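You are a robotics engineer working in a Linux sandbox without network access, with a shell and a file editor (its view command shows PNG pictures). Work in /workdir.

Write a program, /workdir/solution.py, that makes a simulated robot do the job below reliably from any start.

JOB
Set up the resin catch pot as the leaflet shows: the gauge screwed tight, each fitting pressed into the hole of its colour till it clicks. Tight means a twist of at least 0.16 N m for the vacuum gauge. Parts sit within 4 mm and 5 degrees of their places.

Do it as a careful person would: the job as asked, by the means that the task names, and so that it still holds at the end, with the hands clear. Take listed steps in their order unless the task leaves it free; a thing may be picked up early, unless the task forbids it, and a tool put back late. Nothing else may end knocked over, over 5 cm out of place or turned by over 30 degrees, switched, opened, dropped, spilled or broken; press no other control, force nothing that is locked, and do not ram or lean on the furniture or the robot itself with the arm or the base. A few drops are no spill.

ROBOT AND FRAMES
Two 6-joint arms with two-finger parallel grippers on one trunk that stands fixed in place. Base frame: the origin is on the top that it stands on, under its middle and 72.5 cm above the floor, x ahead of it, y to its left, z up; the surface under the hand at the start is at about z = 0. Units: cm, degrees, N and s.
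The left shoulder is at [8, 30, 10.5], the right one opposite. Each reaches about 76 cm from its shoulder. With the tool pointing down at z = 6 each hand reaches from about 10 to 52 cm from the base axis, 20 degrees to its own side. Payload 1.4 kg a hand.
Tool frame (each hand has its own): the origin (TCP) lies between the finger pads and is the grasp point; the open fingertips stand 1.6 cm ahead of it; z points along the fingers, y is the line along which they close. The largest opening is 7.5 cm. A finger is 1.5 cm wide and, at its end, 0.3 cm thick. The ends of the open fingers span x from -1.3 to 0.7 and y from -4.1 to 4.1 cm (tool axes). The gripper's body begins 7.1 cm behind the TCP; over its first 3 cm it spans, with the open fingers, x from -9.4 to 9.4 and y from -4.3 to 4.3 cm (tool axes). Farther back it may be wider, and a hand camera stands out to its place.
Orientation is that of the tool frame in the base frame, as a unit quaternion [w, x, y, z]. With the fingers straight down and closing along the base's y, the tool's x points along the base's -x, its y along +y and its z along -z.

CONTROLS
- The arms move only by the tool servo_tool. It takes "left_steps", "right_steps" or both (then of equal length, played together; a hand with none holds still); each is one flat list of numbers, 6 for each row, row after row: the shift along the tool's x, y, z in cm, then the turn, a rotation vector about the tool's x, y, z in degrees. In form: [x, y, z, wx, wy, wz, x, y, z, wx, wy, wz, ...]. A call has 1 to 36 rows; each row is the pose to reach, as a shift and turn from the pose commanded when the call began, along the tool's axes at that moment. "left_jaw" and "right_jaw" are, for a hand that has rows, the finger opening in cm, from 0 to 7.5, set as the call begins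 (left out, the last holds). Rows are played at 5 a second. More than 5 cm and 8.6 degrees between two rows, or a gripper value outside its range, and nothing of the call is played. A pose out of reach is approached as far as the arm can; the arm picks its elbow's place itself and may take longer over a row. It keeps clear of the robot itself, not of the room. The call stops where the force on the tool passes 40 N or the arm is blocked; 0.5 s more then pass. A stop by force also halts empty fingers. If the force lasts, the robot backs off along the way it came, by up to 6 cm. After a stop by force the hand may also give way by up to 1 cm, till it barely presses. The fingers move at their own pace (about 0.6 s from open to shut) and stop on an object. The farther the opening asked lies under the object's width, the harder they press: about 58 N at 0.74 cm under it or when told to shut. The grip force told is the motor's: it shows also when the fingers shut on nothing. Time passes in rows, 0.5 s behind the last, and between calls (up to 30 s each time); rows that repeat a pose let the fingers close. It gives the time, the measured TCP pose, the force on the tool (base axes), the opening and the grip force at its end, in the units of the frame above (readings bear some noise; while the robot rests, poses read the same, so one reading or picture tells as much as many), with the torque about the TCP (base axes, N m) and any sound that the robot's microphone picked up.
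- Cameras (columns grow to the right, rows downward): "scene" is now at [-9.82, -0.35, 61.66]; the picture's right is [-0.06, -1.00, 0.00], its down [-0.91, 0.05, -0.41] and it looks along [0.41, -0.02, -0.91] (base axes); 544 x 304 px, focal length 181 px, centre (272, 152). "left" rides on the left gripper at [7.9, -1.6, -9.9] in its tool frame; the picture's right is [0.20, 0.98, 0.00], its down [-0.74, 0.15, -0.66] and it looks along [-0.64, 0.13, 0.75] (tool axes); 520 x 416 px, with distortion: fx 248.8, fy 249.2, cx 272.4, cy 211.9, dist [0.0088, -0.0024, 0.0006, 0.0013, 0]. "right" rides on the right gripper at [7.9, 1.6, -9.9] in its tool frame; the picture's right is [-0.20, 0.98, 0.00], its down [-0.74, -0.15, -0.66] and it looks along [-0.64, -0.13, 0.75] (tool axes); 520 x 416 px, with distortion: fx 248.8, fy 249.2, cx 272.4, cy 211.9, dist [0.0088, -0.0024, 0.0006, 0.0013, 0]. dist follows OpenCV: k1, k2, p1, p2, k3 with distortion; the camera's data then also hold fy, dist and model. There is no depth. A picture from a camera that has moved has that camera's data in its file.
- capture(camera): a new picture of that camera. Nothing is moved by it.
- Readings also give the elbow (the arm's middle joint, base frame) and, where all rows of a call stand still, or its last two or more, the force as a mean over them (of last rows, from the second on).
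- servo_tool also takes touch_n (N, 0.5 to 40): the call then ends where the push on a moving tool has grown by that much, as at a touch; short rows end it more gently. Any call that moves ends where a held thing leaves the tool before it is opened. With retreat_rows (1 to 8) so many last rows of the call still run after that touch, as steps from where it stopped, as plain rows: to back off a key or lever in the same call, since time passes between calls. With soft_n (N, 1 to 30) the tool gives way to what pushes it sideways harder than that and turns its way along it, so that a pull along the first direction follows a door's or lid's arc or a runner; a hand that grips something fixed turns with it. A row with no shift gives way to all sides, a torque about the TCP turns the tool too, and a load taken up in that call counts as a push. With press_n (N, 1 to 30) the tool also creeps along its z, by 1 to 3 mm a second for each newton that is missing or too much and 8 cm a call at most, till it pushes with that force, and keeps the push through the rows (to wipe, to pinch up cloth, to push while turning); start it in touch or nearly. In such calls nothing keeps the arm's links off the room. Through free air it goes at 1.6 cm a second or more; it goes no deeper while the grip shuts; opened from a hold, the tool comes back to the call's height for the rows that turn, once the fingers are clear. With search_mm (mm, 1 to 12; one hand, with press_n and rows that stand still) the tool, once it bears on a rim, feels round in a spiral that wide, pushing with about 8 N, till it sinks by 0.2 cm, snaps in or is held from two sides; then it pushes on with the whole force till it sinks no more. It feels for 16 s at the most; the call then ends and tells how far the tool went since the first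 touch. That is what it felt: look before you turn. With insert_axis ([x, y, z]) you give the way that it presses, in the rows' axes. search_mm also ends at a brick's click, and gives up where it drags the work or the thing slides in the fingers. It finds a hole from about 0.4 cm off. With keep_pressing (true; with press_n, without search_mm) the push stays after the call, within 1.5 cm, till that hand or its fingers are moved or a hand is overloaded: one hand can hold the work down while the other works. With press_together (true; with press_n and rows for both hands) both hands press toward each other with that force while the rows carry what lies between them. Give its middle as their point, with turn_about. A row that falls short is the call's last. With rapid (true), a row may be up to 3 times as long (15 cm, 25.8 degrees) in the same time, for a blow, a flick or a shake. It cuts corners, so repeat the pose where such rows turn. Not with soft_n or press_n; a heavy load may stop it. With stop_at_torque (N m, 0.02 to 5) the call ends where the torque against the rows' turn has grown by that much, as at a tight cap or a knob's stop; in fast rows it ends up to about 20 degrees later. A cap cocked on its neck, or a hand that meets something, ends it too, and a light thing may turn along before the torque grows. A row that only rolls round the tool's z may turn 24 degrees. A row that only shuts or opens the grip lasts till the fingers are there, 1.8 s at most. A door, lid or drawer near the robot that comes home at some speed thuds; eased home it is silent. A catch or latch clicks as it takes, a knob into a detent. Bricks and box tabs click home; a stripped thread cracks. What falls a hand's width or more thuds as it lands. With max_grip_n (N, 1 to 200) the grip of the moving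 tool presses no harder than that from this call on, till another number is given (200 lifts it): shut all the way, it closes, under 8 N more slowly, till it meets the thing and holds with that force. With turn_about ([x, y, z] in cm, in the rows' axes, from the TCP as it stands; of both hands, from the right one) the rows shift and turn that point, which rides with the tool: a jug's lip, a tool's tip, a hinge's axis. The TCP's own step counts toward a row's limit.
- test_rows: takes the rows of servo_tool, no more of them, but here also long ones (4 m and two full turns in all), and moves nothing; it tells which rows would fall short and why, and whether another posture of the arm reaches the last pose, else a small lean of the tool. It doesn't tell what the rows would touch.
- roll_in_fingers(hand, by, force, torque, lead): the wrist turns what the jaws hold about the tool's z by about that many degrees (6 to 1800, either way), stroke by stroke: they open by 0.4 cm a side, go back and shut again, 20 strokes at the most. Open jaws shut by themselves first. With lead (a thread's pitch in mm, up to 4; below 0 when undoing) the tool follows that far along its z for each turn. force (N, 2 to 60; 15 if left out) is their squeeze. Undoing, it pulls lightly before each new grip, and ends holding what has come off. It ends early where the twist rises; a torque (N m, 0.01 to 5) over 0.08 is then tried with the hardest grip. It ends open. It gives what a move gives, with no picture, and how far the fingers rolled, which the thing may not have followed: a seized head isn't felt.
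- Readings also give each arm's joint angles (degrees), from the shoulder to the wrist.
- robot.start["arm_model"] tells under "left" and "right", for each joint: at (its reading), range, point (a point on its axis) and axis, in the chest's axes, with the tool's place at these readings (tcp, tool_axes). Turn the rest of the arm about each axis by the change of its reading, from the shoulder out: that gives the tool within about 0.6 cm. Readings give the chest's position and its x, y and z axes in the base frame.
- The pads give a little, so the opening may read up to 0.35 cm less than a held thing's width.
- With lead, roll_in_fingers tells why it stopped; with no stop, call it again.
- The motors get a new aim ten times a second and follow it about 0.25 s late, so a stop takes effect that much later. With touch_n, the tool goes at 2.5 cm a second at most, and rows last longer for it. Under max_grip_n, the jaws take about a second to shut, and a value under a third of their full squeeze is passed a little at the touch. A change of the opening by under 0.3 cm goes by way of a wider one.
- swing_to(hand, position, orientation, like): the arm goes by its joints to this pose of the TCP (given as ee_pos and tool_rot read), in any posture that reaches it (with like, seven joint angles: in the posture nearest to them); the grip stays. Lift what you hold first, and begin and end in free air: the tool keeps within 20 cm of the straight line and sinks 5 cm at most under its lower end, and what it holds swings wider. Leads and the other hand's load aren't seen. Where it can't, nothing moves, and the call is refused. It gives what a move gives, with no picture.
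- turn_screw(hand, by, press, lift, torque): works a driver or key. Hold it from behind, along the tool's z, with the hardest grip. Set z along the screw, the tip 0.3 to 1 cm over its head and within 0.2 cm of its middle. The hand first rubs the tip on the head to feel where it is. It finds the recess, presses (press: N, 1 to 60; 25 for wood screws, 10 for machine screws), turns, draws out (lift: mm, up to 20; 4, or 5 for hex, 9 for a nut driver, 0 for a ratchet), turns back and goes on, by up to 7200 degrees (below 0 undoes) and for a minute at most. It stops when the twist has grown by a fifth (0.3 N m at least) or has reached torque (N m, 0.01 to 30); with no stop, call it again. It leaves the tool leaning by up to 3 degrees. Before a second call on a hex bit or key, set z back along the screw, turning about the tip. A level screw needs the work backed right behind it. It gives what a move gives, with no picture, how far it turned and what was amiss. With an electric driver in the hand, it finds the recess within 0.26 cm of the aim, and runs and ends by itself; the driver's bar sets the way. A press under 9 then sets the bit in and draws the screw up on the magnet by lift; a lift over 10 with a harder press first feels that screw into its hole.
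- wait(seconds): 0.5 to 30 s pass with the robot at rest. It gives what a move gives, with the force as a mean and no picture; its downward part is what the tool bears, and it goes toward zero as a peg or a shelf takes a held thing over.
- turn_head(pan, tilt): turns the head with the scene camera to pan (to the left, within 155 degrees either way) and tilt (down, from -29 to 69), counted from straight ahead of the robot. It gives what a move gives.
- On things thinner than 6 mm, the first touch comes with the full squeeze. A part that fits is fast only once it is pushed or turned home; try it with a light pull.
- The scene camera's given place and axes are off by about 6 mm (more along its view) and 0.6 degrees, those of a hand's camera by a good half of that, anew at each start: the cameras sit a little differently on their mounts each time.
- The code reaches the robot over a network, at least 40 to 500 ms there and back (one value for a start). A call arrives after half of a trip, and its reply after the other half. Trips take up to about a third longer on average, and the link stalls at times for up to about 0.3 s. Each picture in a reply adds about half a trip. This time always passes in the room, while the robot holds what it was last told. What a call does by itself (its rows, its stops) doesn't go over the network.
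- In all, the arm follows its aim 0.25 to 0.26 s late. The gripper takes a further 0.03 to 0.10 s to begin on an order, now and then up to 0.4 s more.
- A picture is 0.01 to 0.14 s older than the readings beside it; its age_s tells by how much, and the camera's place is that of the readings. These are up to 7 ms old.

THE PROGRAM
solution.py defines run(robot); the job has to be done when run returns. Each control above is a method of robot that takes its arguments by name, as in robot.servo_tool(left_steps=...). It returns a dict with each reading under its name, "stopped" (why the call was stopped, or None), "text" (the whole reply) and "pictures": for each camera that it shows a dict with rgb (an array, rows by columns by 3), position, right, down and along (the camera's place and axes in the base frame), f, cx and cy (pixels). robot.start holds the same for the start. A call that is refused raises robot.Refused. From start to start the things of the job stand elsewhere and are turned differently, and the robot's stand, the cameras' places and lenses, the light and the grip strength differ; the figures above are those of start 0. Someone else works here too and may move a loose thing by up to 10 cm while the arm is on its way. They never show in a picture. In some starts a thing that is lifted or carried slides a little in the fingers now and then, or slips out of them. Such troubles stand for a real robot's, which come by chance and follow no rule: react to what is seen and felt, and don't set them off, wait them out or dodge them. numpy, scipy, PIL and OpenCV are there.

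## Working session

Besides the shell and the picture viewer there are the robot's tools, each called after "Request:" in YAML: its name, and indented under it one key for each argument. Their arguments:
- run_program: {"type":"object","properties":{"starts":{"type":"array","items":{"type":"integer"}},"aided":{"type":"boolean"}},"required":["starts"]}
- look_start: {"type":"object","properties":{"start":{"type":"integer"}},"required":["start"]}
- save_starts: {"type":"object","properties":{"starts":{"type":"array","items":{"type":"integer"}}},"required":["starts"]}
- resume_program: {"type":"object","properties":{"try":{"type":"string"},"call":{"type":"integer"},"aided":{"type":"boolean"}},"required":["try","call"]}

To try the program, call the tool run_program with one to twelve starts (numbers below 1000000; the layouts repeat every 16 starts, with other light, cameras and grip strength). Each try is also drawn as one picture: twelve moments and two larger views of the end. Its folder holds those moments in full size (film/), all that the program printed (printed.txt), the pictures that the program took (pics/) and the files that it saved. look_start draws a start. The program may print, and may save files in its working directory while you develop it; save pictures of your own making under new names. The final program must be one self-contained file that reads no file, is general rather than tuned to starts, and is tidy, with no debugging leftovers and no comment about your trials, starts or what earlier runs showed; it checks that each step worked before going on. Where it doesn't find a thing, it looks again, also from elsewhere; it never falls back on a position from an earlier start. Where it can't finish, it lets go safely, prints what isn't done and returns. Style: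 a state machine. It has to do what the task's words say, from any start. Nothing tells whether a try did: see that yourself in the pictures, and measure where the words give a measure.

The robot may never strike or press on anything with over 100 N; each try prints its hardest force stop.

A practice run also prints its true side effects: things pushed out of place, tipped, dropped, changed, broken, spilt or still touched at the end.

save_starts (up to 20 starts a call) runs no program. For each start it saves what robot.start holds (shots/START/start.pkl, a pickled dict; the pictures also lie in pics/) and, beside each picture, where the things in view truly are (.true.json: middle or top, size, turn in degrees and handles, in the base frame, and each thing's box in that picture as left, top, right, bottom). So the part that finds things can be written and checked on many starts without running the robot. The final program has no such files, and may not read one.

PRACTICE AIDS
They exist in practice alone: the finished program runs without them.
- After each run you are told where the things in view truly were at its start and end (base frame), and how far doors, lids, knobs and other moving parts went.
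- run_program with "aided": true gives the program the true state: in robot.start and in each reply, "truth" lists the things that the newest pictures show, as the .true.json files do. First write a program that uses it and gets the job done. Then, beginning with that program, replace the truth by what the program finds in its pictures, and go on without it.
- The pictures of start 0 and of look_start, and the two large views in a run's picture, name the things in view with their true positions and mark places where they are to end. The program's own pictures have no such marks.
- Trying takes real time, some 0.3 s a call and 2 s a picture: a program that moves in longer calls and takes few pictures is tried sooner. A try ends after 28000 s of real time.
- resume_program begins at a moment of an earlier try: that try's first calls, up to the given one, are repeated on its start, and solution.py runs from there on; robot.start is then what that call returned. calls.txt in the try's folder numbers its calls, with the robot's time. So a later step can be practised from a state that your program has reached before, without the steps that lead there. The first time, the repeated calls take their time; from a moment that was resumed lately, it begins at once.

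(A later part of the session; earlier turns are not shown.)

```bash
cd /workdir && cat src/65_skills.py src/70_job.py
```

```text
# ---------------------------------------------------------------- taking and putting

class Lost(Setback):
    """A thing is not where it was."""

    def __init__(self, name):
        super().__init__(f"the {name} is not where it was")
        self.name = name


@dataclass
class Load:
    """A held thing and its pose in the tool frame."""
    name: str
    pose: Pose


def sight(bench, name, views, reach=0.8, weight=None):
    """Brings the pose of a resting thing up to date."""
    known = bench.things[name]
    pose, shares = fit_pose(SHAPES[name], views, known, resting(name, known) if weight is None else weight, reach)
    log("sight", name, pose.p - known.p, turn_of(pose.R @ known.R.T), shares, truly(name, pose))  #DBG
    if shares[0] < SEEN:
        raise Lost(name)
    bench.put(name, pose)
    return pose


def feel_load(arm):
    """Checks by the opening that the fingers still hold their thing."""
    name, width = arm.load.name, HANDLING[arm.load.name].width
    if abs(arm.width - width + 0.15) > 0.35 + 0.12 * width:
        arm.load = None
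        raise Lost(name)


def check_load(arm):
    """Looks how the held thing sits between the fingers; gives the view."""
    feel_load(arm)
    view, name = arm.look(), arm.load.name
    tool, closing = view.tool, view.tool.R[:, 1]
    squash = np.eye(3) + (name == CUP) * ((arm.width + 0.15) / HANDLING[CUP].width - 1) * np.outer(closing, closing)
    weight = firmness((0.1, 0.05, 0.1), (1.5, 3, 3), tool.R)
    pose, shares = fit_pose(SHAPES[name], [view], tool @ arm.load.pose, weight, 0.6, squash=squash)
    log("in hand", name, tool.local(pose.p) - arm.load.pose.p, turn_of(tool.R.T @ pose.R @ arm.load.pose.R.T), shares, arm.width, truly(name, pose))  #DBG
    _KEEP.setdefault("held", []).append((len(_REC), name, arm.load.pose.p, arm.load.pose.R))  #DBG
    arm.load.pose, arm.bench.things[name] = tool.inverse @ pose, pose
    return view


def pick(arm, name, grasp):
    """Comes down on a thing, takes it and lifts it a little."""
    bench, handling = arm.bench, HANDLING[name]
    rise = hover_height(name, bench.things[name], bench.things[name] @ grasp) * UP
    arm.travel((bench.things[name] @ grasp).shifted(rise), handling.opening)
    above = arm.look()
    goal = sight(bench, name, [above]) @ grasp
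    arm.move(goal.shifted(rise - 2 * UP), 1.0)
    arm.move(goal, 0.8)
    goal = sight(bench, name, [arm.look(), above], 0.4) @ grasp
    if arm.settle(goal, within=0.17, tries=3) > 0.45:
        raise Setback(f"the fingers do not get round the {name}")
    arm.set_jaw(0.0, handling.force)
    tool = arm.pose
    log("grip", arm.width, arm.squeeze, goal.local(tool.p))  #DBG
    arm.load = Load(name, (tool.inverse @ bench.things[name]).shifted(-tool.local(goal.p) * [0, 1, 0]))
    feel_load(arm)
    arm.lift(3.0 + bench.sunk(name))
    check_load(arm)


def best_spin(arm, seat, depth):
    """The turn about its axis with which the held thing is easiest to bring down on a seat."""
    name = arm.load.name
    costs = awkwardness(arm, name, seat, arm.load.pose.inverse[None], HANDLING[name].width + RELEASE, depth + 1.5)[0]
    if name != LID and np.isinf(costs.min()):
        raise Setback(f"the {name} is held too awkwardly")
    return SPINS[0 if name == LID else costs.argmin()]


def let_go(arm):
    """Takes the push off and opens the fingers just clear of the thing."""
    name = arm.load.name
    arm.relax()
    arm.bench.put(name, arm.pose @ arm.load.pose)
    arm.set_jaw(HANDLING[name].width + RELEASE)
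    arm.load = None


def set_down(arm, seat):
    """Puts the held thing on the table."""
    name, seat = arm.load.name, seat @ best_spin(arm, seat, 0.0)

    def above(height):
        return (seat @ arm.load.pose.inverse).shifted(height * UP)

    arm.travel(above(3.0))
    check_load(arm)
    arm.move(above(0.7), 0.7)
    check_load(arm)
    arm.settle(above(0.5), arm.load.pose.p, 0.2, 3)
    arm.move(above(-0.1), 0.2, False, push=0.5 + HANDLING[name].weight)
    let_go(arm)
    arm.lift(5.0)


def insert(arm):
    """Lowers the held thing into its seat with a light push; where it stays on the edge, lines it up anew."""
    bench, name = arm.bench, arm.load.name
    handling, support = HANDLING[name], SEATS[name][0]
    spin, push = best_spin(arm, bench.home(name), handling.depth), 2.0 + handling.weight

    def above(height):
        return (bench.home(name) @ spin @ arm.load.pose.inverse).shifted(height * UP)

    arm.travel(above(handling.depth + 2.5))
    views = [check_load(arm)]
    sight(bench, support, views)
    for _ in range(4):
        arm.move(above(handling.depth + 0.6), 0.7)
        views = [check_load(arm), views[-1]]
        sight(bench, support, views, 0.4)
        if name == CUP:
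            arm.move(above(1.8), 1.0)
        arm.settle(above(min(handling.depth, 1.1) + 0.45), arm.load.pose.p, tries=4)
        arm.move(above(handling.slack), 0.25, False)
        arm.press(push)
        sight(bench, support, [check_load(arm), views[0]], 0.4)
        miss = bench.things[name].p - bench.home(name).p
        log("down", name, miss, arm.force, relative(name, bench))  #DBG
        if miss[2] < handling.slack + 0.25 and norm(miss[:2]) < 0.6:
            return
        arm.move(arm.pose.shifted(0.8 * UP), 0.4, False)
    raise Setback(f"the {name} does not go into its place")


def press_in(arm):
    """Pushes the held fitting ever harder till it clicks."""
    name, arm.sounds = arm.load.name, ""
    arm.relax()
    for force in (5, 8, 11, 14, 17, 20, 24, 28):
        arm.press(force)
        log("press", force, (arm.pose @ arm.load.pose).p - arm.bench.home(name).p, arm.force, relative(name, arm.bench))  #DBG
        if "click" in arm.sounds:
            return
    log("NO CLICK")  #DBG


# ---------------------------------------------------------------- turning the gauge

class Wrench:
    """A hand round the gauge's body that turns it stroke by stroke; angles count anticlockwise from above."""
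    PRESS = 16.0            # keeps the lid from turning along

    def __init__(self, bench):
        holds, leans, costs = grasps(GAUGE)
        choices = []
        for arm, lean in itertools.product(bench.arms, (15, 20, 25, 30, 35)):
            hold = holds[np.argmin(np.abs(leans - lean) + costs)]
            able = np.isfinite(awkwardness(arm, GAUGE, bench.things[GAUGE], hold[None], HANDLING[GAUGE].opening, 0.5)[0])
            room = ndimage.distance_transform_cdt(np.tile(able, 3))[len(able):-len(able)]
            choices.append((min(room.max(), 6) - lean / 8, arm, SPINS[room.argmax()] @ hold, 15.0 * min(room.max() - 1, 5)))
        _, self.arm, self.hold, self.half_stroke = max(choices, key=lambda choice: choice[0])
        self.bench = bench
        log("wrench", self.arm.side, self.half_stroke, angle_between(self.hold.R[:, 2], -UP))  #DBG
        if self.half_stroke < 20:
            raise Setback("no hand has room to turn the gauge")

    def at(self, angles):
        return self.bench.things[GAUGE] @ Pose(np.zeros(3), rot_z(angles)) @ self.hold

    def come_down(self):
        arm, bench = self.arm, self.bench
        arm.travel(self.at(0.0).shifted(4.5 * UP), HANDLING[GAUGE].opening)
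        view = arm.look()
        sight(bench, LID, [view])
        sight(bench, GAUGE, [view], 0.5, ON_ITS_AXIS)
        arm.move(self.at(0.0), 1.0)

    def turn(self, start, end, press, twist):
        """One stroke, which ends early where it takes a twist (N m); gives how far it went and whether it did."""
        arm, way = self.arm, np.sign(end - start)
        now = turn_of(arm.pose.R @ self.at(0.0).R.T)[2]
        arm.follow(arm.errors.readings_for(self.at(np.linspace(now, start, 3 + int(abs(start - now) / 7)))))
        arm.settle(self.at(start), within=0.17, tries=2)
        arm.set_jaw(0.0)
        arm.load = Load(GAUGE, self.hold.inverse)
        feel_load(arm)
        arm.press(press)
        marks, felt = np.linspace(start, end, 2 + int(abs(end - start) / 22)), []
        for before, after in zip(marks, marks[1:]):
            path = arm.errors.readings_for(self.at(np.linspace(before, after, 5)[1:]))
            arm.follow(path, False, press)
            felt.append(way * STIFFNESS[5] * (path[-1] - arm.q)[5])
            if felt[-1] > twist:
                break
        log("turn", np.array(felt), arm.torque, arm.force, arm.pose.p - self.at(after).p, relative(GAUGE, self.bench))  #DBG
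        arm.relax()
        arm.set_jaw(HANDLING[GAUGE].width + 1.5)
        arm.load = None
        return abs(after - start), felt[-1] > twist
# ---------------------------------------------------------------- the job

STEPS = [CUP, SEAL, LID, GAUGE, VALVE, BLUE_TAIL, RED_TAIL]
TIGHT = 0.3                 # N m, well over what is asked, since the twist is felt through the wrist's friction
TRIES = 7
RAISED = np.array([0.0, -5, 3, -23, 0, 0])
SURVEY = np.array([[-35, -37, 42, -37, 35, -57], [-25, 11, -7, -11, 21, -72], [53, -22, 25, -9, -17, -85],
                   [51, -4, 21, -8, 21, -58], [51, 32, -53, -11, -18, -72], [84, -9, 24, -54, -22, -6],
                   [102, -31, 36, -20, -44, 23], [45, 34, -47, -18, 27, 80], [38, 36, -37, -24, 24, 92],
                   [-20, 15, -7, -6, 9, 83], [-9, -37, 22, -27, -13, 57]], float)


class Job:
    """The state machine: each state is a method that gives the next one."""

    def __init__(self, robot):
        self.robot, self.bench = robot, Bench()
        self.arms = [Arm(robot, side, self.bench) for side in SIDE]
        self.done, self.missing, self.failures = set(), [], Counter()
        self.step = self.transfer = self.origin = self.trouble = self.head = None

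    def run(self):
        state = self.survey
        while state:
            log("STATE", state.__name__, self.step)  #DBG
            try:
                state = state()
            except (Setback, self.robot.Refused) as trouble:
                log("SETBACK", trouble)  #DBG
                self.trouble, state = trouble, self.recover

    def park(self, but=None):
        """Takes the arms out of the way."""
        for arm in self.arms:
            if arm is not but and np.abs(arm.q - PARKED * arm.mirror).max() > 6:
                arm.travel(PARKED * arm.mirror)

    def overview(self):
        view = View(self.robot.capture(camera="scene")["pictures"]["scene"], self.bench)
        view.pose = self.head or view.pose
        return view

    def looks_at(self, point, count, skip=()):
        views = []
        for arm, q in vantages(self.bench, point, count, skip):
            self.park(but=arm)
            arm.travel(q, WIDE)
            views.append(arm.look())
        return views

    def survey(self):
        """Looks over the table with both hands, calibrates arms and cameras, and finds the things."""
        bench, views = self.bench, []
        self.robot.turn_head(pan=0, tilt=55)
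        for arm in self.arms:
            arm.sweep(RAISED, jaw=0.3)
            arm.fix_aim()
        for arm in self.arms:
            for q in SURVEY * arm.mirror:
                arm.sweep(q)
                views.append(arm.look())
            arm.sweep(PARKED * arm.mirror)
        views.append(self.overview())
        bench.chart_room(views, Calibration(views, self.arms).solve())
        self.head = views[-1].pose
        self.missing = [name for name in MARKS if not bench.find(name, views)]
        bench.chart_clutter(views)
        surveyed(self)  #DBG
        return self.choose

    def choose(self):
        """Checks that all is where it was, and takes up the first step that isn't done."""
        self.step = next((name for name in STEPS if name not in self.done and self.failures[name] < TRIES), None)
        if self.step is None:
            return self.inspect
        self.missing += self.bench.moved(self.overview())
        if self.missing:
            return self.search
        return self.screw if self.step == GAUGE and GAUGE in self.bench.placed else self.pick

    def search(self):
        """Looks for a thing with the head, closely at the likeliest places, and at last all over the table."""
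        bench, name = self.bench, self.missing[0]
        self.park()
        views = [self.overview()]
        spots = [bench.things[name].p] if name in bench.things else []
        spots = bench.leads(name, views)[:1] + spots
        further = [np.array([x, y, 0.0]) for x in (25, 48) for y in (-8, 16, -32, 36)]
        visited = []
        while spots or further:
            spot = (spots or further).pop(0)
            if all(norm(spot - before) > 5 for before in visited):
                visited.append(spot)
                views += self.looks_at(spot, 2, [name])
                if bench.find(name, views):
                    self.missing = [other for other in self.missing if other != name]
                    return self.choose
                spots += bench.leads(name, views)[:1]
        raise Setback(f"the {name} cannot be found")

    def pick(self):
        name, bench = self.step, self.bench
        self.transfer, self.origin = plan_transfer(bench, name, self.failures[name]), bench.things[name]
        self.park(but=self.transfer.arm)
        pick(self.transfer.arm, name, self.transfer.grasp)
        return self.place if self.transfer.final else self.relay

    def relay(self):
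        """Puts the thing down where it can be taken in a better way."""
        arm, goal = self.transfer.arm, self.transfer.goal
        set_down(arm, goal)
        if goal.R[2, 2] > 0.9:
            self.bench.put(self.step, goal)
            sight(self.bench, self.step, [arm.look()])
        else:
            self.missing.append(self.step)
        self.failures[self.step] += 0.5
        return self.choose

    def place(self):
        name, bench, arm = self.step, self.bench, self.transfer.arm
        insert(arm)
        if name in HOLES:
            press_in(arm)
        let_go(arm)
        arm.lift(5.0)
        bench.put(name, bench.home(name))
        sight(bench, name, [arm.look()], 0.8, firmness((0.1, 0.1, 0.5), (4, 4, 10 if name == LID else 0.01)))
        log("placed", name, relative(name, bench))  #DBG
        if not bench.sits(name):
            raise Setback(f"the {name} does not sit in its place")
        bench.placed.append(name)
        if name != GAUGE:
            self.done.add(name)
        return self.choose

    def screw(self):
        """Screws the gauge down till it is tight, and turns the lid back if it has gone along."""
        bench = self.bench
        bench.put(GAUGE, bench.home(GAUGE))
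        wrench = Wrench(bench)
        self.park(but=wrench.arm)
        wrench.come_down()
        turned, tight = 0.0, False
        while not tight:
            if turned > 1500:
                raise Setback("the gauge does not get tight")
            stroke, tight = wrench.turn(wrench.half_stroke, -wrench.half_stroke, wrench.PRESS if turned else 5.0, TIGHT)
            turned += stroke
        for _ in range(3):
            gauge = bench.things[GAUGE]
            skew = turn_of(bench.home(LID).R @ sight(bench, LID, [wrench.arm.look()], 2.0).R.T)[2]
            bench.things[GAUGE].R = gauge.R
            log("skew", skew, relative(LID, bench))  #DBG
            if abs(skew) < 1.5:
                break
            wrench.turn(-skew / 2, skew / 2, 0.0, TIGHT / 2)
        wrench.arm.lift(5.0)
        self.done.add(GAUGE)
        return self.choose

    def recover(self):
        """Frees the hands after a setback, and tries again or gives up."""
        trouble = self.trouble
        self.failures[self.step] += 1
        if isinstance(trouble, Lost):
            self.missing.insert(0, trouble.name)
        for arm in self.arms:
            self.free(arm)
        if self.failures[self.step] >= TRIES and self.step not in HOLES:
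            return self.finish
        return self.choose if self.head else self.survey

    def free(self, arm):
        """Puts back what a hand holds, and takes it up into free air."""
        with suppress(Setback, self.robot.Refused):
            if np.abs(arm.q - PARKED * arm.mirror).max() > 6:
                arm.relax()
                arm.lift(4.0 + (self.bench.sunk(arm.load.name) if arm.load else 3.0))
            if not arm.aim_known:
                arm.fix_aim()
            if arm.load:
                self.missing.append(arm.load.name)
                set_down(arm, self.origin)

    def inspect(self):
        return self.finish

    def finish(self):
        self.park()
        for name in STEPS:
            if name not in self.done:
                print(f"Not done: the {name}.")


def run(robot):
    Job(robot).run()
```

```bash
cd /workdir && cat src/30_view.py src/40_shapes.py
```

```text
# ---------------------------------------------------------------- pictures and self-calibration

AREA = ((1.0, 77.0), (-54.0, 48.0))      # where on the table things are looked for: x and y


def told_pose(picture):
    axes = np.column_stack([picture["right"], picture["down"], picture["along"]])
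    return Pose(np.array(picture["position"], float), Rotation.from_matrix(axes).as_matrix())


class View:
    """A picture with its camera's pose."""

    def __init__(self, picture, bench, arm=None):
        self.bench = bench
        self.rgb = np.ascontiguousarray(picture["rgb"], np.uint8)
        self.size = np.array(self.rgb.shape[1::-1])
        self.focal = np.array([picture["f"], picture.get("fy", picture["f"])])
        self.centre = np.array([picture["cx"], picture["cy"]]) - 0.5
        self.dist = np.array(picture.get("dist", np.zeros(5)), float)
        self.pose = told_pose(picture)
        self.side = arm.side if arm else None
        if arm:
            self.q, self.drive, self.width = arm.q, arm.drive, arm.width
            self.place(arm)
        else:
            self.limbs = np.vstack([arm.limbs(arm.q) for arm in bench.arms])

    def place(self, arm):
        self.tool, mount = arm.errors.tool(self.q, self.drive), arm.mount
        self.pose = Pose(self.tool.at(mount.p), self.tool.R @ mount.R)

    def bent(self, flat):
        """What the lens adds to ideal image coordinates."""
        k1, k2, p1, p2, k3 = self.dist
        x, y = flat[..., 0], flat[..., 1]
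        r2 = np.minimum(x * x + y * y, 3.0)
        radial = r2 * (k1 + r2 * (k2 + r2 * k3))
        return np.stack([x * radial + 2 * p1 * x * y + p2 * (r2 + 2 * x * x),
                         y * radial + 2 * p2 * x * y + p1 * (r2 + 2 * y * y)], -1)

    def project(self, points):
        local = self.pose.local(points)
        flat = np.clip(local[..., :2] / np.maximum(local[..., 2:], 1e-3), -8, 8)
        return (flat + self.bent(flat)) * self.focal + self.centre

    def flat(self, pixels):
        seen = (np.asarray(pixels, float) - self.centre) / self.focal
        return seen - self.bent(seen - self.bent(seen))

    def rays(self, pixels):
        flat = self.flat(pixels)
        return unit(np.concatenate([flat, np.ones_like(flat[..., :1])], -1)) @ self.pose.R.T

    def on_level(self, pixels, height):
        """Where the rays of these pixels meet a horizontal plane."""
        rays = self.rays(pixels)
        return self.pose.p + rays * (height - self.pose.p[2]) / np.minimum(rays[..., 2:], -1e-3)

    def scale(self, point):
        """Pixels to the centimetre at a point."""
        return self.focal[0] / norm(point - self.pose.p, axis=-1)

    @cached_property
    def tints(self):
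        return tint_masks(self.rgb * self.bench.balance[self.side])

    @cached_property
    def cues(self):
        return colour_cues(self.rgb)

    def hides(self, points, name):
        """Which points of a thing lie behind the camera's own gripper or behind something else."""
        far = norm(points - self.pose.p, axis=1, keepdims=True)
        rays = ((points - self.pose.p) / far)[:, None]
        before = points[:, None] - rays * np.minimum(np.arange(0.2, 15, 0.3), far)[..., None]
        hidden = ((self.bench.from_things(before, [name], 0.5) < 0.05) | (self.bench.from_fixtures(before) < -0.3)).any(1)
        if self.side:
            steps = np.arange(6.5, 20, 0.3)
            inside = in_gripper(self.tool.local(self.pose.p + rays * steps[:, None]), self.width, 0.12)
            hidden |= (inside & (steps < far + 0.3)).any(1)
        else:
            hidden |= (norm(np.cross(rays, self.limbs - self.pose.p), axis=-1) < 7).any(1)
        return hidden

    def frames(self, pixels, margin=2):
        return ((pixels >= margin) & (pixels <= self.size - 1 - margin)).all(-1)


def table_grid(step, height=0.0):
    """Points of the work area at a height, rows along x and columns along y."""
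    x, y = np.meshgrid(np.arange(*AREA[0], step), np.arange(*AREA[1], step), indexing="ij")
    return np.stack([x, y, np.full_like(x, height)], -1)


def sample(image, pixels):
    """Values of an image at a two-dimensional array of pixels."""
    return cv2.remap(image, pixels.astype(np.float32), None, cv2.INTER_LINEAR, borderMode=cv2.BORDER_REPLICATE)


def features(view, table):
    """SIFT features off the dark gripper, as ideal image coordinates and descriptors.

    The faint pattern of the table is searched in a bird's-eye view, where it looks alike from all sides.
    """
    grey = cv2.cvtColor(view.rgb, cv2.COLOR_RGB2GRAY)
    dark = cv2.morphologyEx((grey < 0.45 * np.median(grey)).astype(np.uint8), cv2.MORPH_OPEN, np.ones((7, 7)))
    mask = 1 - cv2.dilate(dark, np.ones((13, 13)))
    if table:
        grid = table_grid(0.16)
        source = view.project(grid)
        mask = sample(mask, source) * view.frames(source, 8) * (norm(grid - view.pose.p, axis=-1) < 2.6 * view.pose.p[2])
        shade = np.log(sample(cv2.GaussianBlur(grey.astype(np.float32), (0, 0), 0.7), source) + 10)
        grey = (128 + 127 * np.tanh(8 * (shade - cv2.GaussianBlur(shade, (0, 0), 10)))).astype(np.uint8)
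    sift = cv2.SIFT_create(1500, contrastThreshold=0.008, enable_precise_upscale=True)
    points = sift.detect(grey, mask)
    if table:
        points = list({point.pt: cv2.KeyPoint(*point.pt, point.size, 0) for point in points}.values())
    points, words = sift.compute(grey, points)
    if len(points) < 2:
        return np.zeros((2, 2)), np.zeros((2, 128), np.float32)
    pixels = np.array([point.pt for point in points])
    return view.flat(sample(source, pixels[None])[0] if table else pixels), np.sqrt(words / (words.sum(1, keepdims=True) + 1))


def matches(flat_a, words_a, flat_b, words_b, table):
    """Index pairs of features that two pictures share."""
    likeness = words_a @ words_b.T
    a, b = np.arange(len(words_a)), likeness.argmax(1)
    best, mutual = likeness[a, b], likeness[a, b] >= likeness.max(0)[b]
    likeness[a, b] = 0
    distinct = 1 - best < (0.7 if table else 0.56) * (1 - likeness.max(1))
    good = mutual & distinct & (norm(flat_a - flat_b[b], axis=1) > 0.012)
    a, b = a[good], b[good]
    least = 8 if table else 16
    if len(a) >= least:
        _, agree = (cv2.findHomography(flat_a[a], flat_b[b], cv2.RANSAC, 0.005) if table else
                    cv2.findEssentialMat(flat_a[a], flat_b[b], np.eye(3), cv2.USAC_MAGSAC, 0.999, 0.004))
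        if agree is not None and agree.sum() >= least:
            return np.column_stack([a, b])[agree[:, 0] > 0]
    return np.zeros((0, 2), int)


def block_rows(blocks, columns, count):
    """A sparse matrix with one block in each block row."""
    shape = (blocks.shape[0] * blocks.shape[1], count * blocks.shape[2])
    return sparse.bsr_matrix((blocks, columns, np.arange(len(blocks) + 1)), shape=shape).tocsr()


class Calibration:
    """Bundle adjustment of the survey pictures, tied to the arms' kinematics and to the table top."""
    PIXEL = 0.0016                                      # spread of a feature, in focal lengths
    HAND_SPREAD = np.array([0.06] * 3 + [0.12] * 3)
    HEAD_SPREAD = np.array([1.0] * 3 + [0.8] * 3)

    def __init__(self, views, arms):
        self.views, self.arms = views, arms
        cameras, flats, kinds, pairs = [], [], [], []
        for table in (False, True):
            found = [features(view, table) for view in views]
            first = len(kinds) + np.cumsum([0] + [len(flat) for flat, _ in found])
            pairs += [matches(*found[a], *found[b], table) + first[[a, b]]
                      for a, b in itertools.combinations(range(len(views)), 2)]
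            cameras.append(np.repeat(np.arange(len(views)), np.diff(first)))
            flats += [flat for flat, _ in found]
            kinds += [table] * len(cameras[-1])
        pairs = np.vstack(pairs)
        graph = sparse.coo_matrix((np.ones(len(pairs)), pairs.T), shape=(len(kinds),) * 2)
        self.track = connected_components(graph, directed=False)[1]
        self.camera, self.flat = np.concatenate(cameras), np.vstack(flats)
        self.points = np.zeros((self.track.max() + 1, 3))
        self.on_table = np.bincount(self.track, kinds) > 0
        self.keep(np.ones(len(self.track), bool), 2)
        self.told = Pose(np.array([view.pose.p for view in views]), np.array([view.pose.R for view in views]))
        self.poses = self.told
        self.values = np.array([arm.errors.values for arm in arms])

    def keep(self, good, least):
        good = good & (np.bincount(self.track[good], minlength=len(self.points))[self.track] >= least)
        kept, self.track = np.unique(self.track[good], return_inverse=True)
        self.camera, self.flat = self.camera[good], self.flat[good]
        self.points, self.on_table = self.points[kept], self.on_table[kept]

    def summed(self, terms):
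        total = np.zeros((len(self.points),) + terms.shape[1:])
        np.add.at(total, self.track, terms)
        return total

    def triangulate(self):
        poses = self.poses[self.camera]
        rays = unit(np.einsum("nij,nj->ni", poses.R, np.column_stack([self.flat, np.ones(len(self.flat))])))
        sideways = np.eye(3) - 0.998 * rays[:, :, None] * rays[:, None]
        self.points = np.linalg.solve(self.summed(sideways), self.summed(sideways @ (poses.p + 40 * rays)[..., None]))[..., 0]

    def pose_misfit(self, values):
        """How far each camera pose is from where the kinematics put it."""
        p, R = self.told.p.copy(), self.told.R.copy()
        for arm, own_values in zip(self.arms, values):
            own = [index for index, view in enumerate(self.views) if view.side == arm.side]
            tool = arm.errors.tool(np.array([self.views[index].q for index in own]),
                                   np.array([self.views[index].drive for index in own]), own_values)
            mount = arm.errors.mount(arm.told_mount, own_values)
            p[own], R[own] = tool.at(mount.p), tool.R @ mount.R
        spread = np.array([self.HAND_SPREAD if view.side else self.HEAD_SPREAD for view in self.views])
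        return (np.hstack([self.poses.p - p, turn_of(self.poses.R @ R.transpose(0, 2, 1))]) / spread).ravel()

    def step(self, tolerance):
        """One Gauss-Newton step; gives each feature's miss in spreads."""
        poses, count = self.poses[self.camera], len(self.points)
        offset, into = self.points[self.track] - poses.p, poses.R.transpose(0, 2, 1)
        local = np.einsum("nij,nj->ni", into, offset)
        depth = np.maximum(local[:, 2:], 1.0)
        miss = (local[:, :2] / depth - self.flat) / self.PIXEL
        weight = 1 / np.sqrt(1 + (miss ** 2).sum(1, keepdims=True) / tolerance ** 2)
        lens = np.concatenate([np.tile(np.eye(2), (len(depth), 1, 1)), -(local[:, :2] / depth)[..., None]], 2)
        slope = (weight / depth / self.PIXEL)[..., None] * lens @ into
        by_pose = block_rows(np.concatenate([-slope, np.radians(slope @ skew(offset))], 2), self.camera, len(self.views))
        by_point = block_rows(slope, self.track, count)
        residual = (weight * miss).ravel()
        firmness = self.summed(slope.transpose(0, 2, 1) @ slope) + 0.005 * np.eye(3)
        self.point_spread = np.sqrt(np.trace(np.linalg.inv(firmness), axis1=1, axis2=2))
        z = self.points[:, 2]
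        table_pull = self.on_table / ((0.06 * tolerance) ** 2 + z ** 2)
        firmness[:, 2, 2] += table_pull
        point_pull = by_point.T @ residual + np.outer(table_pull * z, UP).ravel()
        give = block_rows(np.linalg.inv(firmness), np.arange(count), count)
        coupling = by_pose.T @ by_point

        misfit = self.pose_misfit(self.values)
        nudges = 0.01 * np.eye(self.values.size).reshape((-1,) + self.values.shape)
        spread = np.ravel([self.HAND_SPREAD if view.side else self.HEAD_SPREAD for view in self.views])
        tie = np.column_stack([np.diag(1 / spread)] + [(self.pose_misfit(self.values + n) - misfit) / 0.01 for n in nudges])
        prior = np.tile(ArmErrors.SPREAD.ravel() ** -2, len(self.arms))
        matrix = tie.T @ tie + np.diag(np.r_[np.zeros(len(spread)), prior])
        matrix[:len(spread), :len(spread)] += (by_pose.T @ by_pose - coupling @ give @ coupling.T).toarray()
        pull = tie.T @ misfit + np.r_[by_pose.T @ residual - coupling @ (give @ point_pull),
                                      prior * (self.values - ArmErrors.EXPECTED).ravel()]
        pose_step, value_step = np.split(-np.linalg.solve(matrix, pull), [len(spread)])
        point_step = -(give @ (point_pull + coupling.T @ pose_step)).reshape(-1, 3)
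        pose_step = pose_step.reshape(-1, 6)
        self.poses = Pose(self.poses.p + pose_step[:, :3], rotation(pose_step[:, 3:]) @ self.poses.R)
        self.points = self.points + point_step / np.maximum(1, norm(point_step, axis=1, keepdims=True) / 8)
        self.values = self.values + value_step.reshape(self.values.shape)
        self.dbg = (int(self.on_table.sum()), np.percentile(z[self.on_table], [10, 50, 90]), misfit.reshape(-1, 6).std(0), int(np.bincount(self.camera, minlength=len(self.views)).min()), len(miss))  #DBG
        return norm(miss, axis=1)

    def solve(self):
        """Corrects the arms and the views; gives the points of the room that were seen well."""
        for tolerance in (30, 8, 3):
            self.triangulate()
            for _ in range(6):
                miss = self.step(tolerance)
        self.keep(miss < 5, 2)
        for _ in range(8):
            miss = self.step(1.2)
        self.keep(miss < 2.5, 3)
        self.step(1.2)
        for arm, values in zip(self.arms, self.values):
            arm.errors.values = values
        for index, view in enumerate(self.views):
            view.pose = self.poses[index]
        log("calibration", self.dbg, "\n", self.values.reshape(2, -1))  #DBG
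        return self.points[self.point_spread < 0.5]
# ---------------------------------------------------------------- the things and how they look

RED, BLUE, YELLOW, DARK, ANY = range(5)      # colour cues; ANY stands for an edge of any kind


def colour_cues(rgb):
    """Pictures that rise by about one where a thing of that kind stands before the bench, then log and plain colours."""
    rgb = cv2.GaussianBlur(rgb.astype(np.float32), (0, 0), 0.7)
    red, green, blue = np.moveaxis(rgb, -1, 0)
    mean = rgb.mean(-1) + 12
    return [(red - np.maximum(green, blue)) / mean, (blue - (red + green) / 2) / mean * 1.5,
            (np.minimum(red, green) - blue) / mean, -blue / np.percentile(blue, 70),
            2 * np.log(rgb + 20), rgb]


FINGER_Z = np.array([-6.7, -5.0, -4.0, -3.0, -1.0, 0.0, 1.0, 1.6])
FINGER_BACK = np.array([-9.4, -9.4, -6.7, -5.0, -2.9, -1.8, -0.8, -0.2])
FINGER_THICK = np.array([2.4, 2.2, 1.85, 1.5, 0.95, 0.55, 0.35, 0.25])
FINGER_FRONT = 0.7


def in_gripper(points, width, margin):
    """Which points of the tool frame lie within a margin of the fingers or their rails."""
    x, y, z = points[..., 0], np.abs(points[..., 1]) - width / 2, points[..., 2]
    finger = ((z < FINGER_Z[-1] + margin) & (x > np.interp(z, FINGER_Z, FINGER_BACK) - 1.4 * margin)
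              & (y > -margin) & (y < np.interp(z, FINGER_Z, FINGER_THICK) + margin))
    rails = (z < -5.4 + margin) & (y < max(2.4, 4.5 - width / 2) + margin)
    return (finger | rails) & (x < FINGER_FRONT + margin) & (x > FINGER_BACK[0] - margin) & (z > -12)


class Shape:
    """A round thing: its profile of (radius, height) corners and the edges by which it is seen.

    core is the height of its bulk; outline names the cue of its silhouette; a circle is
    (radius, centre, cue, sign), the sign being positive where the cue is higher inside the circle.
    """
    CELL = 0.025

    def __init__(self, profile, core, outline, circles=()):
        self.profile, self.core, self.outline, self.circles = np.array(profile, float), core * UP, outline, circles
        self.radius, self.height = self.profile.max(0)
        self.middle = self.height / 2 * UP
        self.hull = np.vstack([radius * spokes(radius)[::5] + height * UP for radius, height in self.profile])
        corners = np.where(self.profile[:, :1] > 0, self.profile, self.profile - [1, 0]) + [0, 1]
        solid = np.zeros((int((self.height + 2) / self.CELL), int((self.radius + 1) / self.CELL)), np.uint8)
        cv2.fillPoly(solid, [np.round(corners / self.CELL).astype(np.int32)], 1)
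        self.field = (ndimage.distance_transform_edt(1 - solid) - ndimage.distance_transform_edt(solid)) * self.CELL

    def distance(self, local):
        """Signed distance of points of its own frame from its surface."""
        place = np.stack([local[..., 2] + 1, norm(local[..., :2], axis=-1)], -1) / self.CELL
        inside = np.clip(place, 0, np.array(self.field.shape) - 1)
        cell = np.round(inside).astype(int)
        return self.field[cell[..., 0], cell[..., 1]] + norm(place - inside, axis=-1) * self.CELL

    def rest(self, spot, tilt=0.0, yaw=0.0):
        """Its pose when it rests with its core over a spot, its axis leaning by tilt toward the heading yaw."""
        axes = rot_z(yaw) @ rot_y(tilt)
        return Pose(spot - axes @ self.core * [1, 1, 0] - (self.profile @ axes[2, ::2]).min() * UP, axes)

    def blocks(self, points, rays):
        """Which rays, from points of its own frame, run into it."""
        reach = np.hypot(2 * self.radius, self.height)
        steps = np.r_[0.1, 0.2, np.arange(0.35, reach, max(0.15, reach / 60))]
        return (self.distance(points[:, None] + rays[:, None] * steps[:, None]) < -0.055).any(1)

    def silhouette(self, eye):
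        """Points, tangents and outward normals of its outline, seen from a place in its own frame."""
        sides = np.roll(self.profile, -1, 0) - self.profile
        normals = unit(sides[:, ::-1] * [1, -1])
        found = []
        for corner, side, normal, before in zip(self.profile, sides, normals, np.roll(normals, 1, 0)):
            if corner[0] > 0:
                out, bisector = spokes(corner[0]), unit(normal + before)
                found.append((corner[0] * out + corner[1] * UP, np.cross(UP, out), bisector[0] * out + bisector[1] * UP))
            cosine = (normal @ corner - normal[1] * eye[2]) / (normal[0] * norm(eye[:2]) + 1e-9)
            if normal[0] > 0.5 and abs(cosine) < 1:
                count = int(norm(side) / (0.16 * np.sqrt(self.radius))) + 1
                along = corner + np.outer((np.arange(count) + 0.5) / count, side)
                for out in level(heading(eye) + np.degrees(np.arccos(cosine)) * np.array([-1, 1])):
                    plane = np.array([out, UP])
                    found.append((along @ plane, np.tile(unit(side) @ plane, (count, 1)), np.tile(normal @ plane, (count, 1))))
        points, tangents, outward = (np.vstack(part) for part in zip(*found))
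        rays = unit(eye - points)
        edge = ~self.blocks(points, rays) & ~self.blocks(points, -rays)
        return points[edge], tangents[edge], outward[edge]

    def edges(self, view, pose):
        """What a view should show of it: points (own frame), picture directions in which the cue falls, cues."""
        eye = pose.local(view.pose.p)
        points, tangents, outward = self.silhouette(eye)
        found = [(points, tangents, outward, np.full(len(points), self.outline))]
        for radius, centre, cue, sign in self.circles:
            out = spokes(radius)
            out = out[~self.blocks(centre + radius * out, unit(eye - centre - radius * out))]
            found.append((centre + radius * out, np.cross(UP, out), sign * out, np.full(len(out), cue)))
        points, tangents, outward, cues = (np.concatenate(part) for part in zip(*found))
        world = pose.p + points @ pose.R.T
        pixels = view.project(world)
        normals = unit(view.project(world + 0.02 * tangents @ pose.R.T) - pixels)[:, ::-1] * [1, -1]
        normals *= np.sign((normals * (view.project(world + 0.02 * outward @ pose.R.T) - pixels)).sum(1, keepdims=True))
        seen = view.frames(pixels, 3) & ~view.hides(world, NAMES[self])
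        return points[seen], normals[seen], cues[seen]


def spokes(radius):
    return level(np.linspace(0, 360, int(40 * np.sqrt(radius)), endpoint=False))


POT, CUP, SEAL, LID = "catch pot", "liner cup", "rim seal", "pot lid"
GAUGE, VALVE, RED_TAIL, BLUE_TAIL = "vacuum gauge", "bleed valve", "red hose tail", "blue hose tail"
POT_FLOOR, POT_RIM = 0.75, 8.45
LID_FACE, BOSS_TOP = 1.75, 3.25
HOLES = {VALVE: 4.8 * level(0.0), RED_TAIL: 4.8 * level(100.0), BLUE_TAIL: 4.8 * level(-100.0)}
HOLE_CUES = {VALVE: YELLOW, RED_TAIL: RED, BLUE_TAIL: BLUE}
TAIL_PROFILE = [(0, 0), (0.4, 0), (0.47, 0.1), (0.47, 1.1), (1.0, 1.1), (1.0, 2.38), (0.53, 2.42), (0.53, 3.85), (0.42, 4.5), (0, 4.5)]
SHAPES = {
    POT: Shape([(0, 0), (7.47, 0), (7.47, POT_FLOOR), (6.48, POT_FLOOR), (6.48, POT_RIM), (6.2, POT_RIM), (6.2, POT_FLOOR),
                (2.85, POT_FLOOR), (2.85, 1.8), (2.48, 1.8), (2.48, POT_FLOOR), (0, POT_FLOOR)], 0.0, ANY,
               [(6.2, POT_RIM * UP, ANY, 1), (6.5, POT_RIM * UP, ANY, 1), (2.48, 1.8 * UP, ANY, 1),
                (2.48, POT_FLOOR * UP, ANY, 1), (6.2, POT_FLOOR * UP, ANY, 1)]),
    CUP: Shape([(0, 0), (2.2, 0), (2.78, 6.38), (2.87, 6.38), (2.87, 6.57), (2.74, 6.65), (0, 6.65)], 3.8, ANY,
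               [(2.74, 6.65 * UP, ANY, 1)]),
    SEAL: Shape([(6.7, 0), (7.12, 0), (7.12, 1.35), (5.98, 1.35), (5.98, 0.8), (6.7, 0.8)], 0.0, RED),
    LID: Shape([(0, 0), (5.7, 0), (5.7, 0.7), (7.37, 0.7), (7.37, LID_FACE), (1.3, LID_FACE), (1.3, BOSS_TOP), (0, BOSS_TOP)], 0.0, ANY,
               [(radius, HOLES[name] + LID_FACE * UP, cue, sign)
                for name, cue in HOLE_CUES.items() for radius, sign in ((1.45, 1), (0.78, -1))]
               + [(1.3, BOSS_TOP * UP, DARK, 1), (1.3, LID_FACE * UP, DARK, 1), (0.62, BOSS_TOP * UP, ANY, 1)]),
    GAUGE: Shape([(0, 0), (0.5, 0), (0.6, 0.1), (0.6, 1.3), (0.87, 1.3), (0.87, 2.87), (2.19, 2.87), (2.19, 4.72), (1.95, 4.8), (0, 4.8)],
                 3.8, DARK, [(1.95, 4.8 * UP, DARK, -1)]),
    VALVE: Shape([(0, 0), (0.4, 0), (0.48, 0.1), (0.48, 1.0), (0.77, 1.0), (0.77, 2.15), (1.11, 2.15), (1.11, 3.5), (0, 3.5)],
                 2.5, YELLOW),
    RED_TAIL: Shape(TAIL_PROFILE, 1.7, RED),
    BLUE_TAIL: Shape(TAIL_PROFILE, 1.7, BLUE),
}
SEATS = {CUP: (POT, 0.85 * UP), SEAL: (POT, 7.63 * UP), LID: (POT, 8.38 * UP), GAUGE: (LID, 2.65 * UP),
         **{name: (LID, hole + 0.7 * UP) for name, hole in HOLES.items()}}      # what each part sits on, and where
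NAMES = {shape: name for name, shape in SHAPES.items()}


# ---------------------------------------------------------------- fitting a thing's pose to pictures

def best_peaks(strength, offsets, worth):
    """For each row the place and height of the peak that is worth most."""
    before, middle, after = strength[:, :-2], strength[:, 1:-1], strength[:, 2:]
    peaks = middle * (middle >= before) * (middle > after)
    best = np.arange(len(peaks)), worth(peaks).argmax(1)
    fine = 0.25 * (after - before)[best] / np.maximum((2 * middle - before - after)[best], 1e-6)
    return offsets[best[1]] + np.clip(fine, -0.25, 0.25), peaks[best]


def nearest_edges(view, pixels, normals, cues, reach):
    """For each pixel the offset, along its normal, of the best edge within reach, and that edge's strength.

    Colour bleeds in the pictures, so an edge is found by its cue but placed by the plain values.
    """
    steps = np.arange(-reach - 1, reach + 1.1, 0.5)
    line, offsets = pixels[:, None] + normals[:, None] * steps[:, None], steps[2:-2]
    strength = np.zeros((len(pixels), len(steps) - 2))
    for cue in np.unique(cues):
        values = sample(view.cues[cue], line[cues == cue])
        fall = values[:, :-2] - values[:, 2:]
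        strength[cues == cue] = norm(fall, axis=2) if cue == ANY else np.maximum(fall, 0)
    rough, found = best_peaks(strength, offsets, lambda peaks: peaks / (peaks + 0.25) * np.exp(-0.6 * (offsets / reach) ** 2))
    values = sample(view.cues[-1], line)
    sharp, contrast = best_peaks(norm(values[:, :-2] - values[:, 2:], axis=2), offsets,
                                 lambda peaks: peaks * (np.abs(offsets - rough[:, None]) < 1.5))
    return np.where(contrast > 5, sharp, rough), found


def firmness(shift, turn, axes=np.eye(3)):
    """The weight of a prior pose that is good to these spreads (cm, degrees) along some axes."""
    matrix = np.zeros((6, 6))
    matrix[:3, :3] = axes @ np.diag(np.broadcast_to(shift, 3) ** -2.0) @ axes.T
    matrix[3:, 3:] = axes @ np.diag(np.broadcast_to(turn, 3) ** -2.0) @ axes.T
    return matrix


ON_ITS_AXIS = firmness((0.03, 0.03, 0.5), (0.3, 0.3, 0.01))


def resting(name, pose, shift=2.0):
    """The weight of a prior pose for a thing that can only slide and turn on its support."""
    can_turn = name == LID or abs(pose.R[2, 2]) < 0.9
    return firmness((shift, shift, 0.02), (0.1, 0.1, 25 if can_turn else 0.01))


def fit_pose(shape, views, prior, weight, reach=0.6, start=None, squash=np.eye(3)):
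    """Moves a thing till its edges lie on those of the views; gives the pose and, by view, the share of edges found.

    The first view is the reference: the others may be off by a small shift. Blur may swell or shrink
    the outline in each. The share is NaN where the thing is not in sight.
    """
    pose, slips, shares = start or prior, np.zeros((len(views), 3)), np.full(len(views), np.nan)
    for stage, part in enumerate((1.0, 1.0, 0.6, 0.4, 0.25, 0.15, 0.0, 0.0)):
        if stage % 3 == 0:
            edges = [shape.edges(view, pose) for view in views]
        size = 6 + 3 * len(views)
        matrix, pull = np.zeros((size, size)), np.zeros(size)
        matrix[:6, :6], pull[:6] = weight, weight @ np.r_[prior.p - pose.p, turn_of(prior.R @ pose.R.T)]
        for index, (view, (points, normals, cues)) in enumerate(zip(views, edges)):
            scale, own = view.scale(pose.at(shape.middle)), slice(6 + 3 * index, 9 + 3 * index)
            matrix[own, own] = np.diag(np.array(2 * [0.4 + 0.07 * scale if index else 0.01] + [0.03]) ** -2)
            pull[own] = -matrix[own, own] @ slips[index]
            shares[index] = np.nan
            if len(points) < 16:
                continue
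            levers = (points - shape.middle) @ pose.R.T @ squash + pose.R @ shape.middle
            pixels = view.project(pose.p + levers)
            by_shift = np.column_stack([(normals * (view.project(pose.p + levers + nudge) - pixels)).sum(1) / 0.01
                                        for nudge in 0.01 * np.eye(3)])
            slope = np.zeros((len(points), size))
            slope[:, :6] = np.hstack([by_shift, np.radians(np.cross(levers, by_shift))])
            slope[:, own] = np.column_stack([normals, cues != ANY])
            span = max(2.0, np.round(reach * part * scale))
            miss, strength = nearest_edges(view, pixels + (slope[:, own] @ slips[index])[:, None] * normals, normals, cues, span)
            trust = min(1.0, scale / 12) * strength / (strength + 0.08) / (1 + (miss / (0.3 * span)) ** 2) / 0.6 ** 2
            matrix += slope.T @ (trust[:, None] * slope)
            pull += slope.T @ (trust * miss)
            shares[index] = np.mean(np.minimum(strength / 0.07, 1) ** 2 / (1 + (miss / (0.7 + 0.03 * scale)) ** 4))
        step = np.linalg.solve(matrix, pull)
        pose, slips = Pose(pose.p + step[:3], rotation(step[3:6]) @ pose.R), slips + step[6:].reshape(-1, 3)
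    return pose, shares
```

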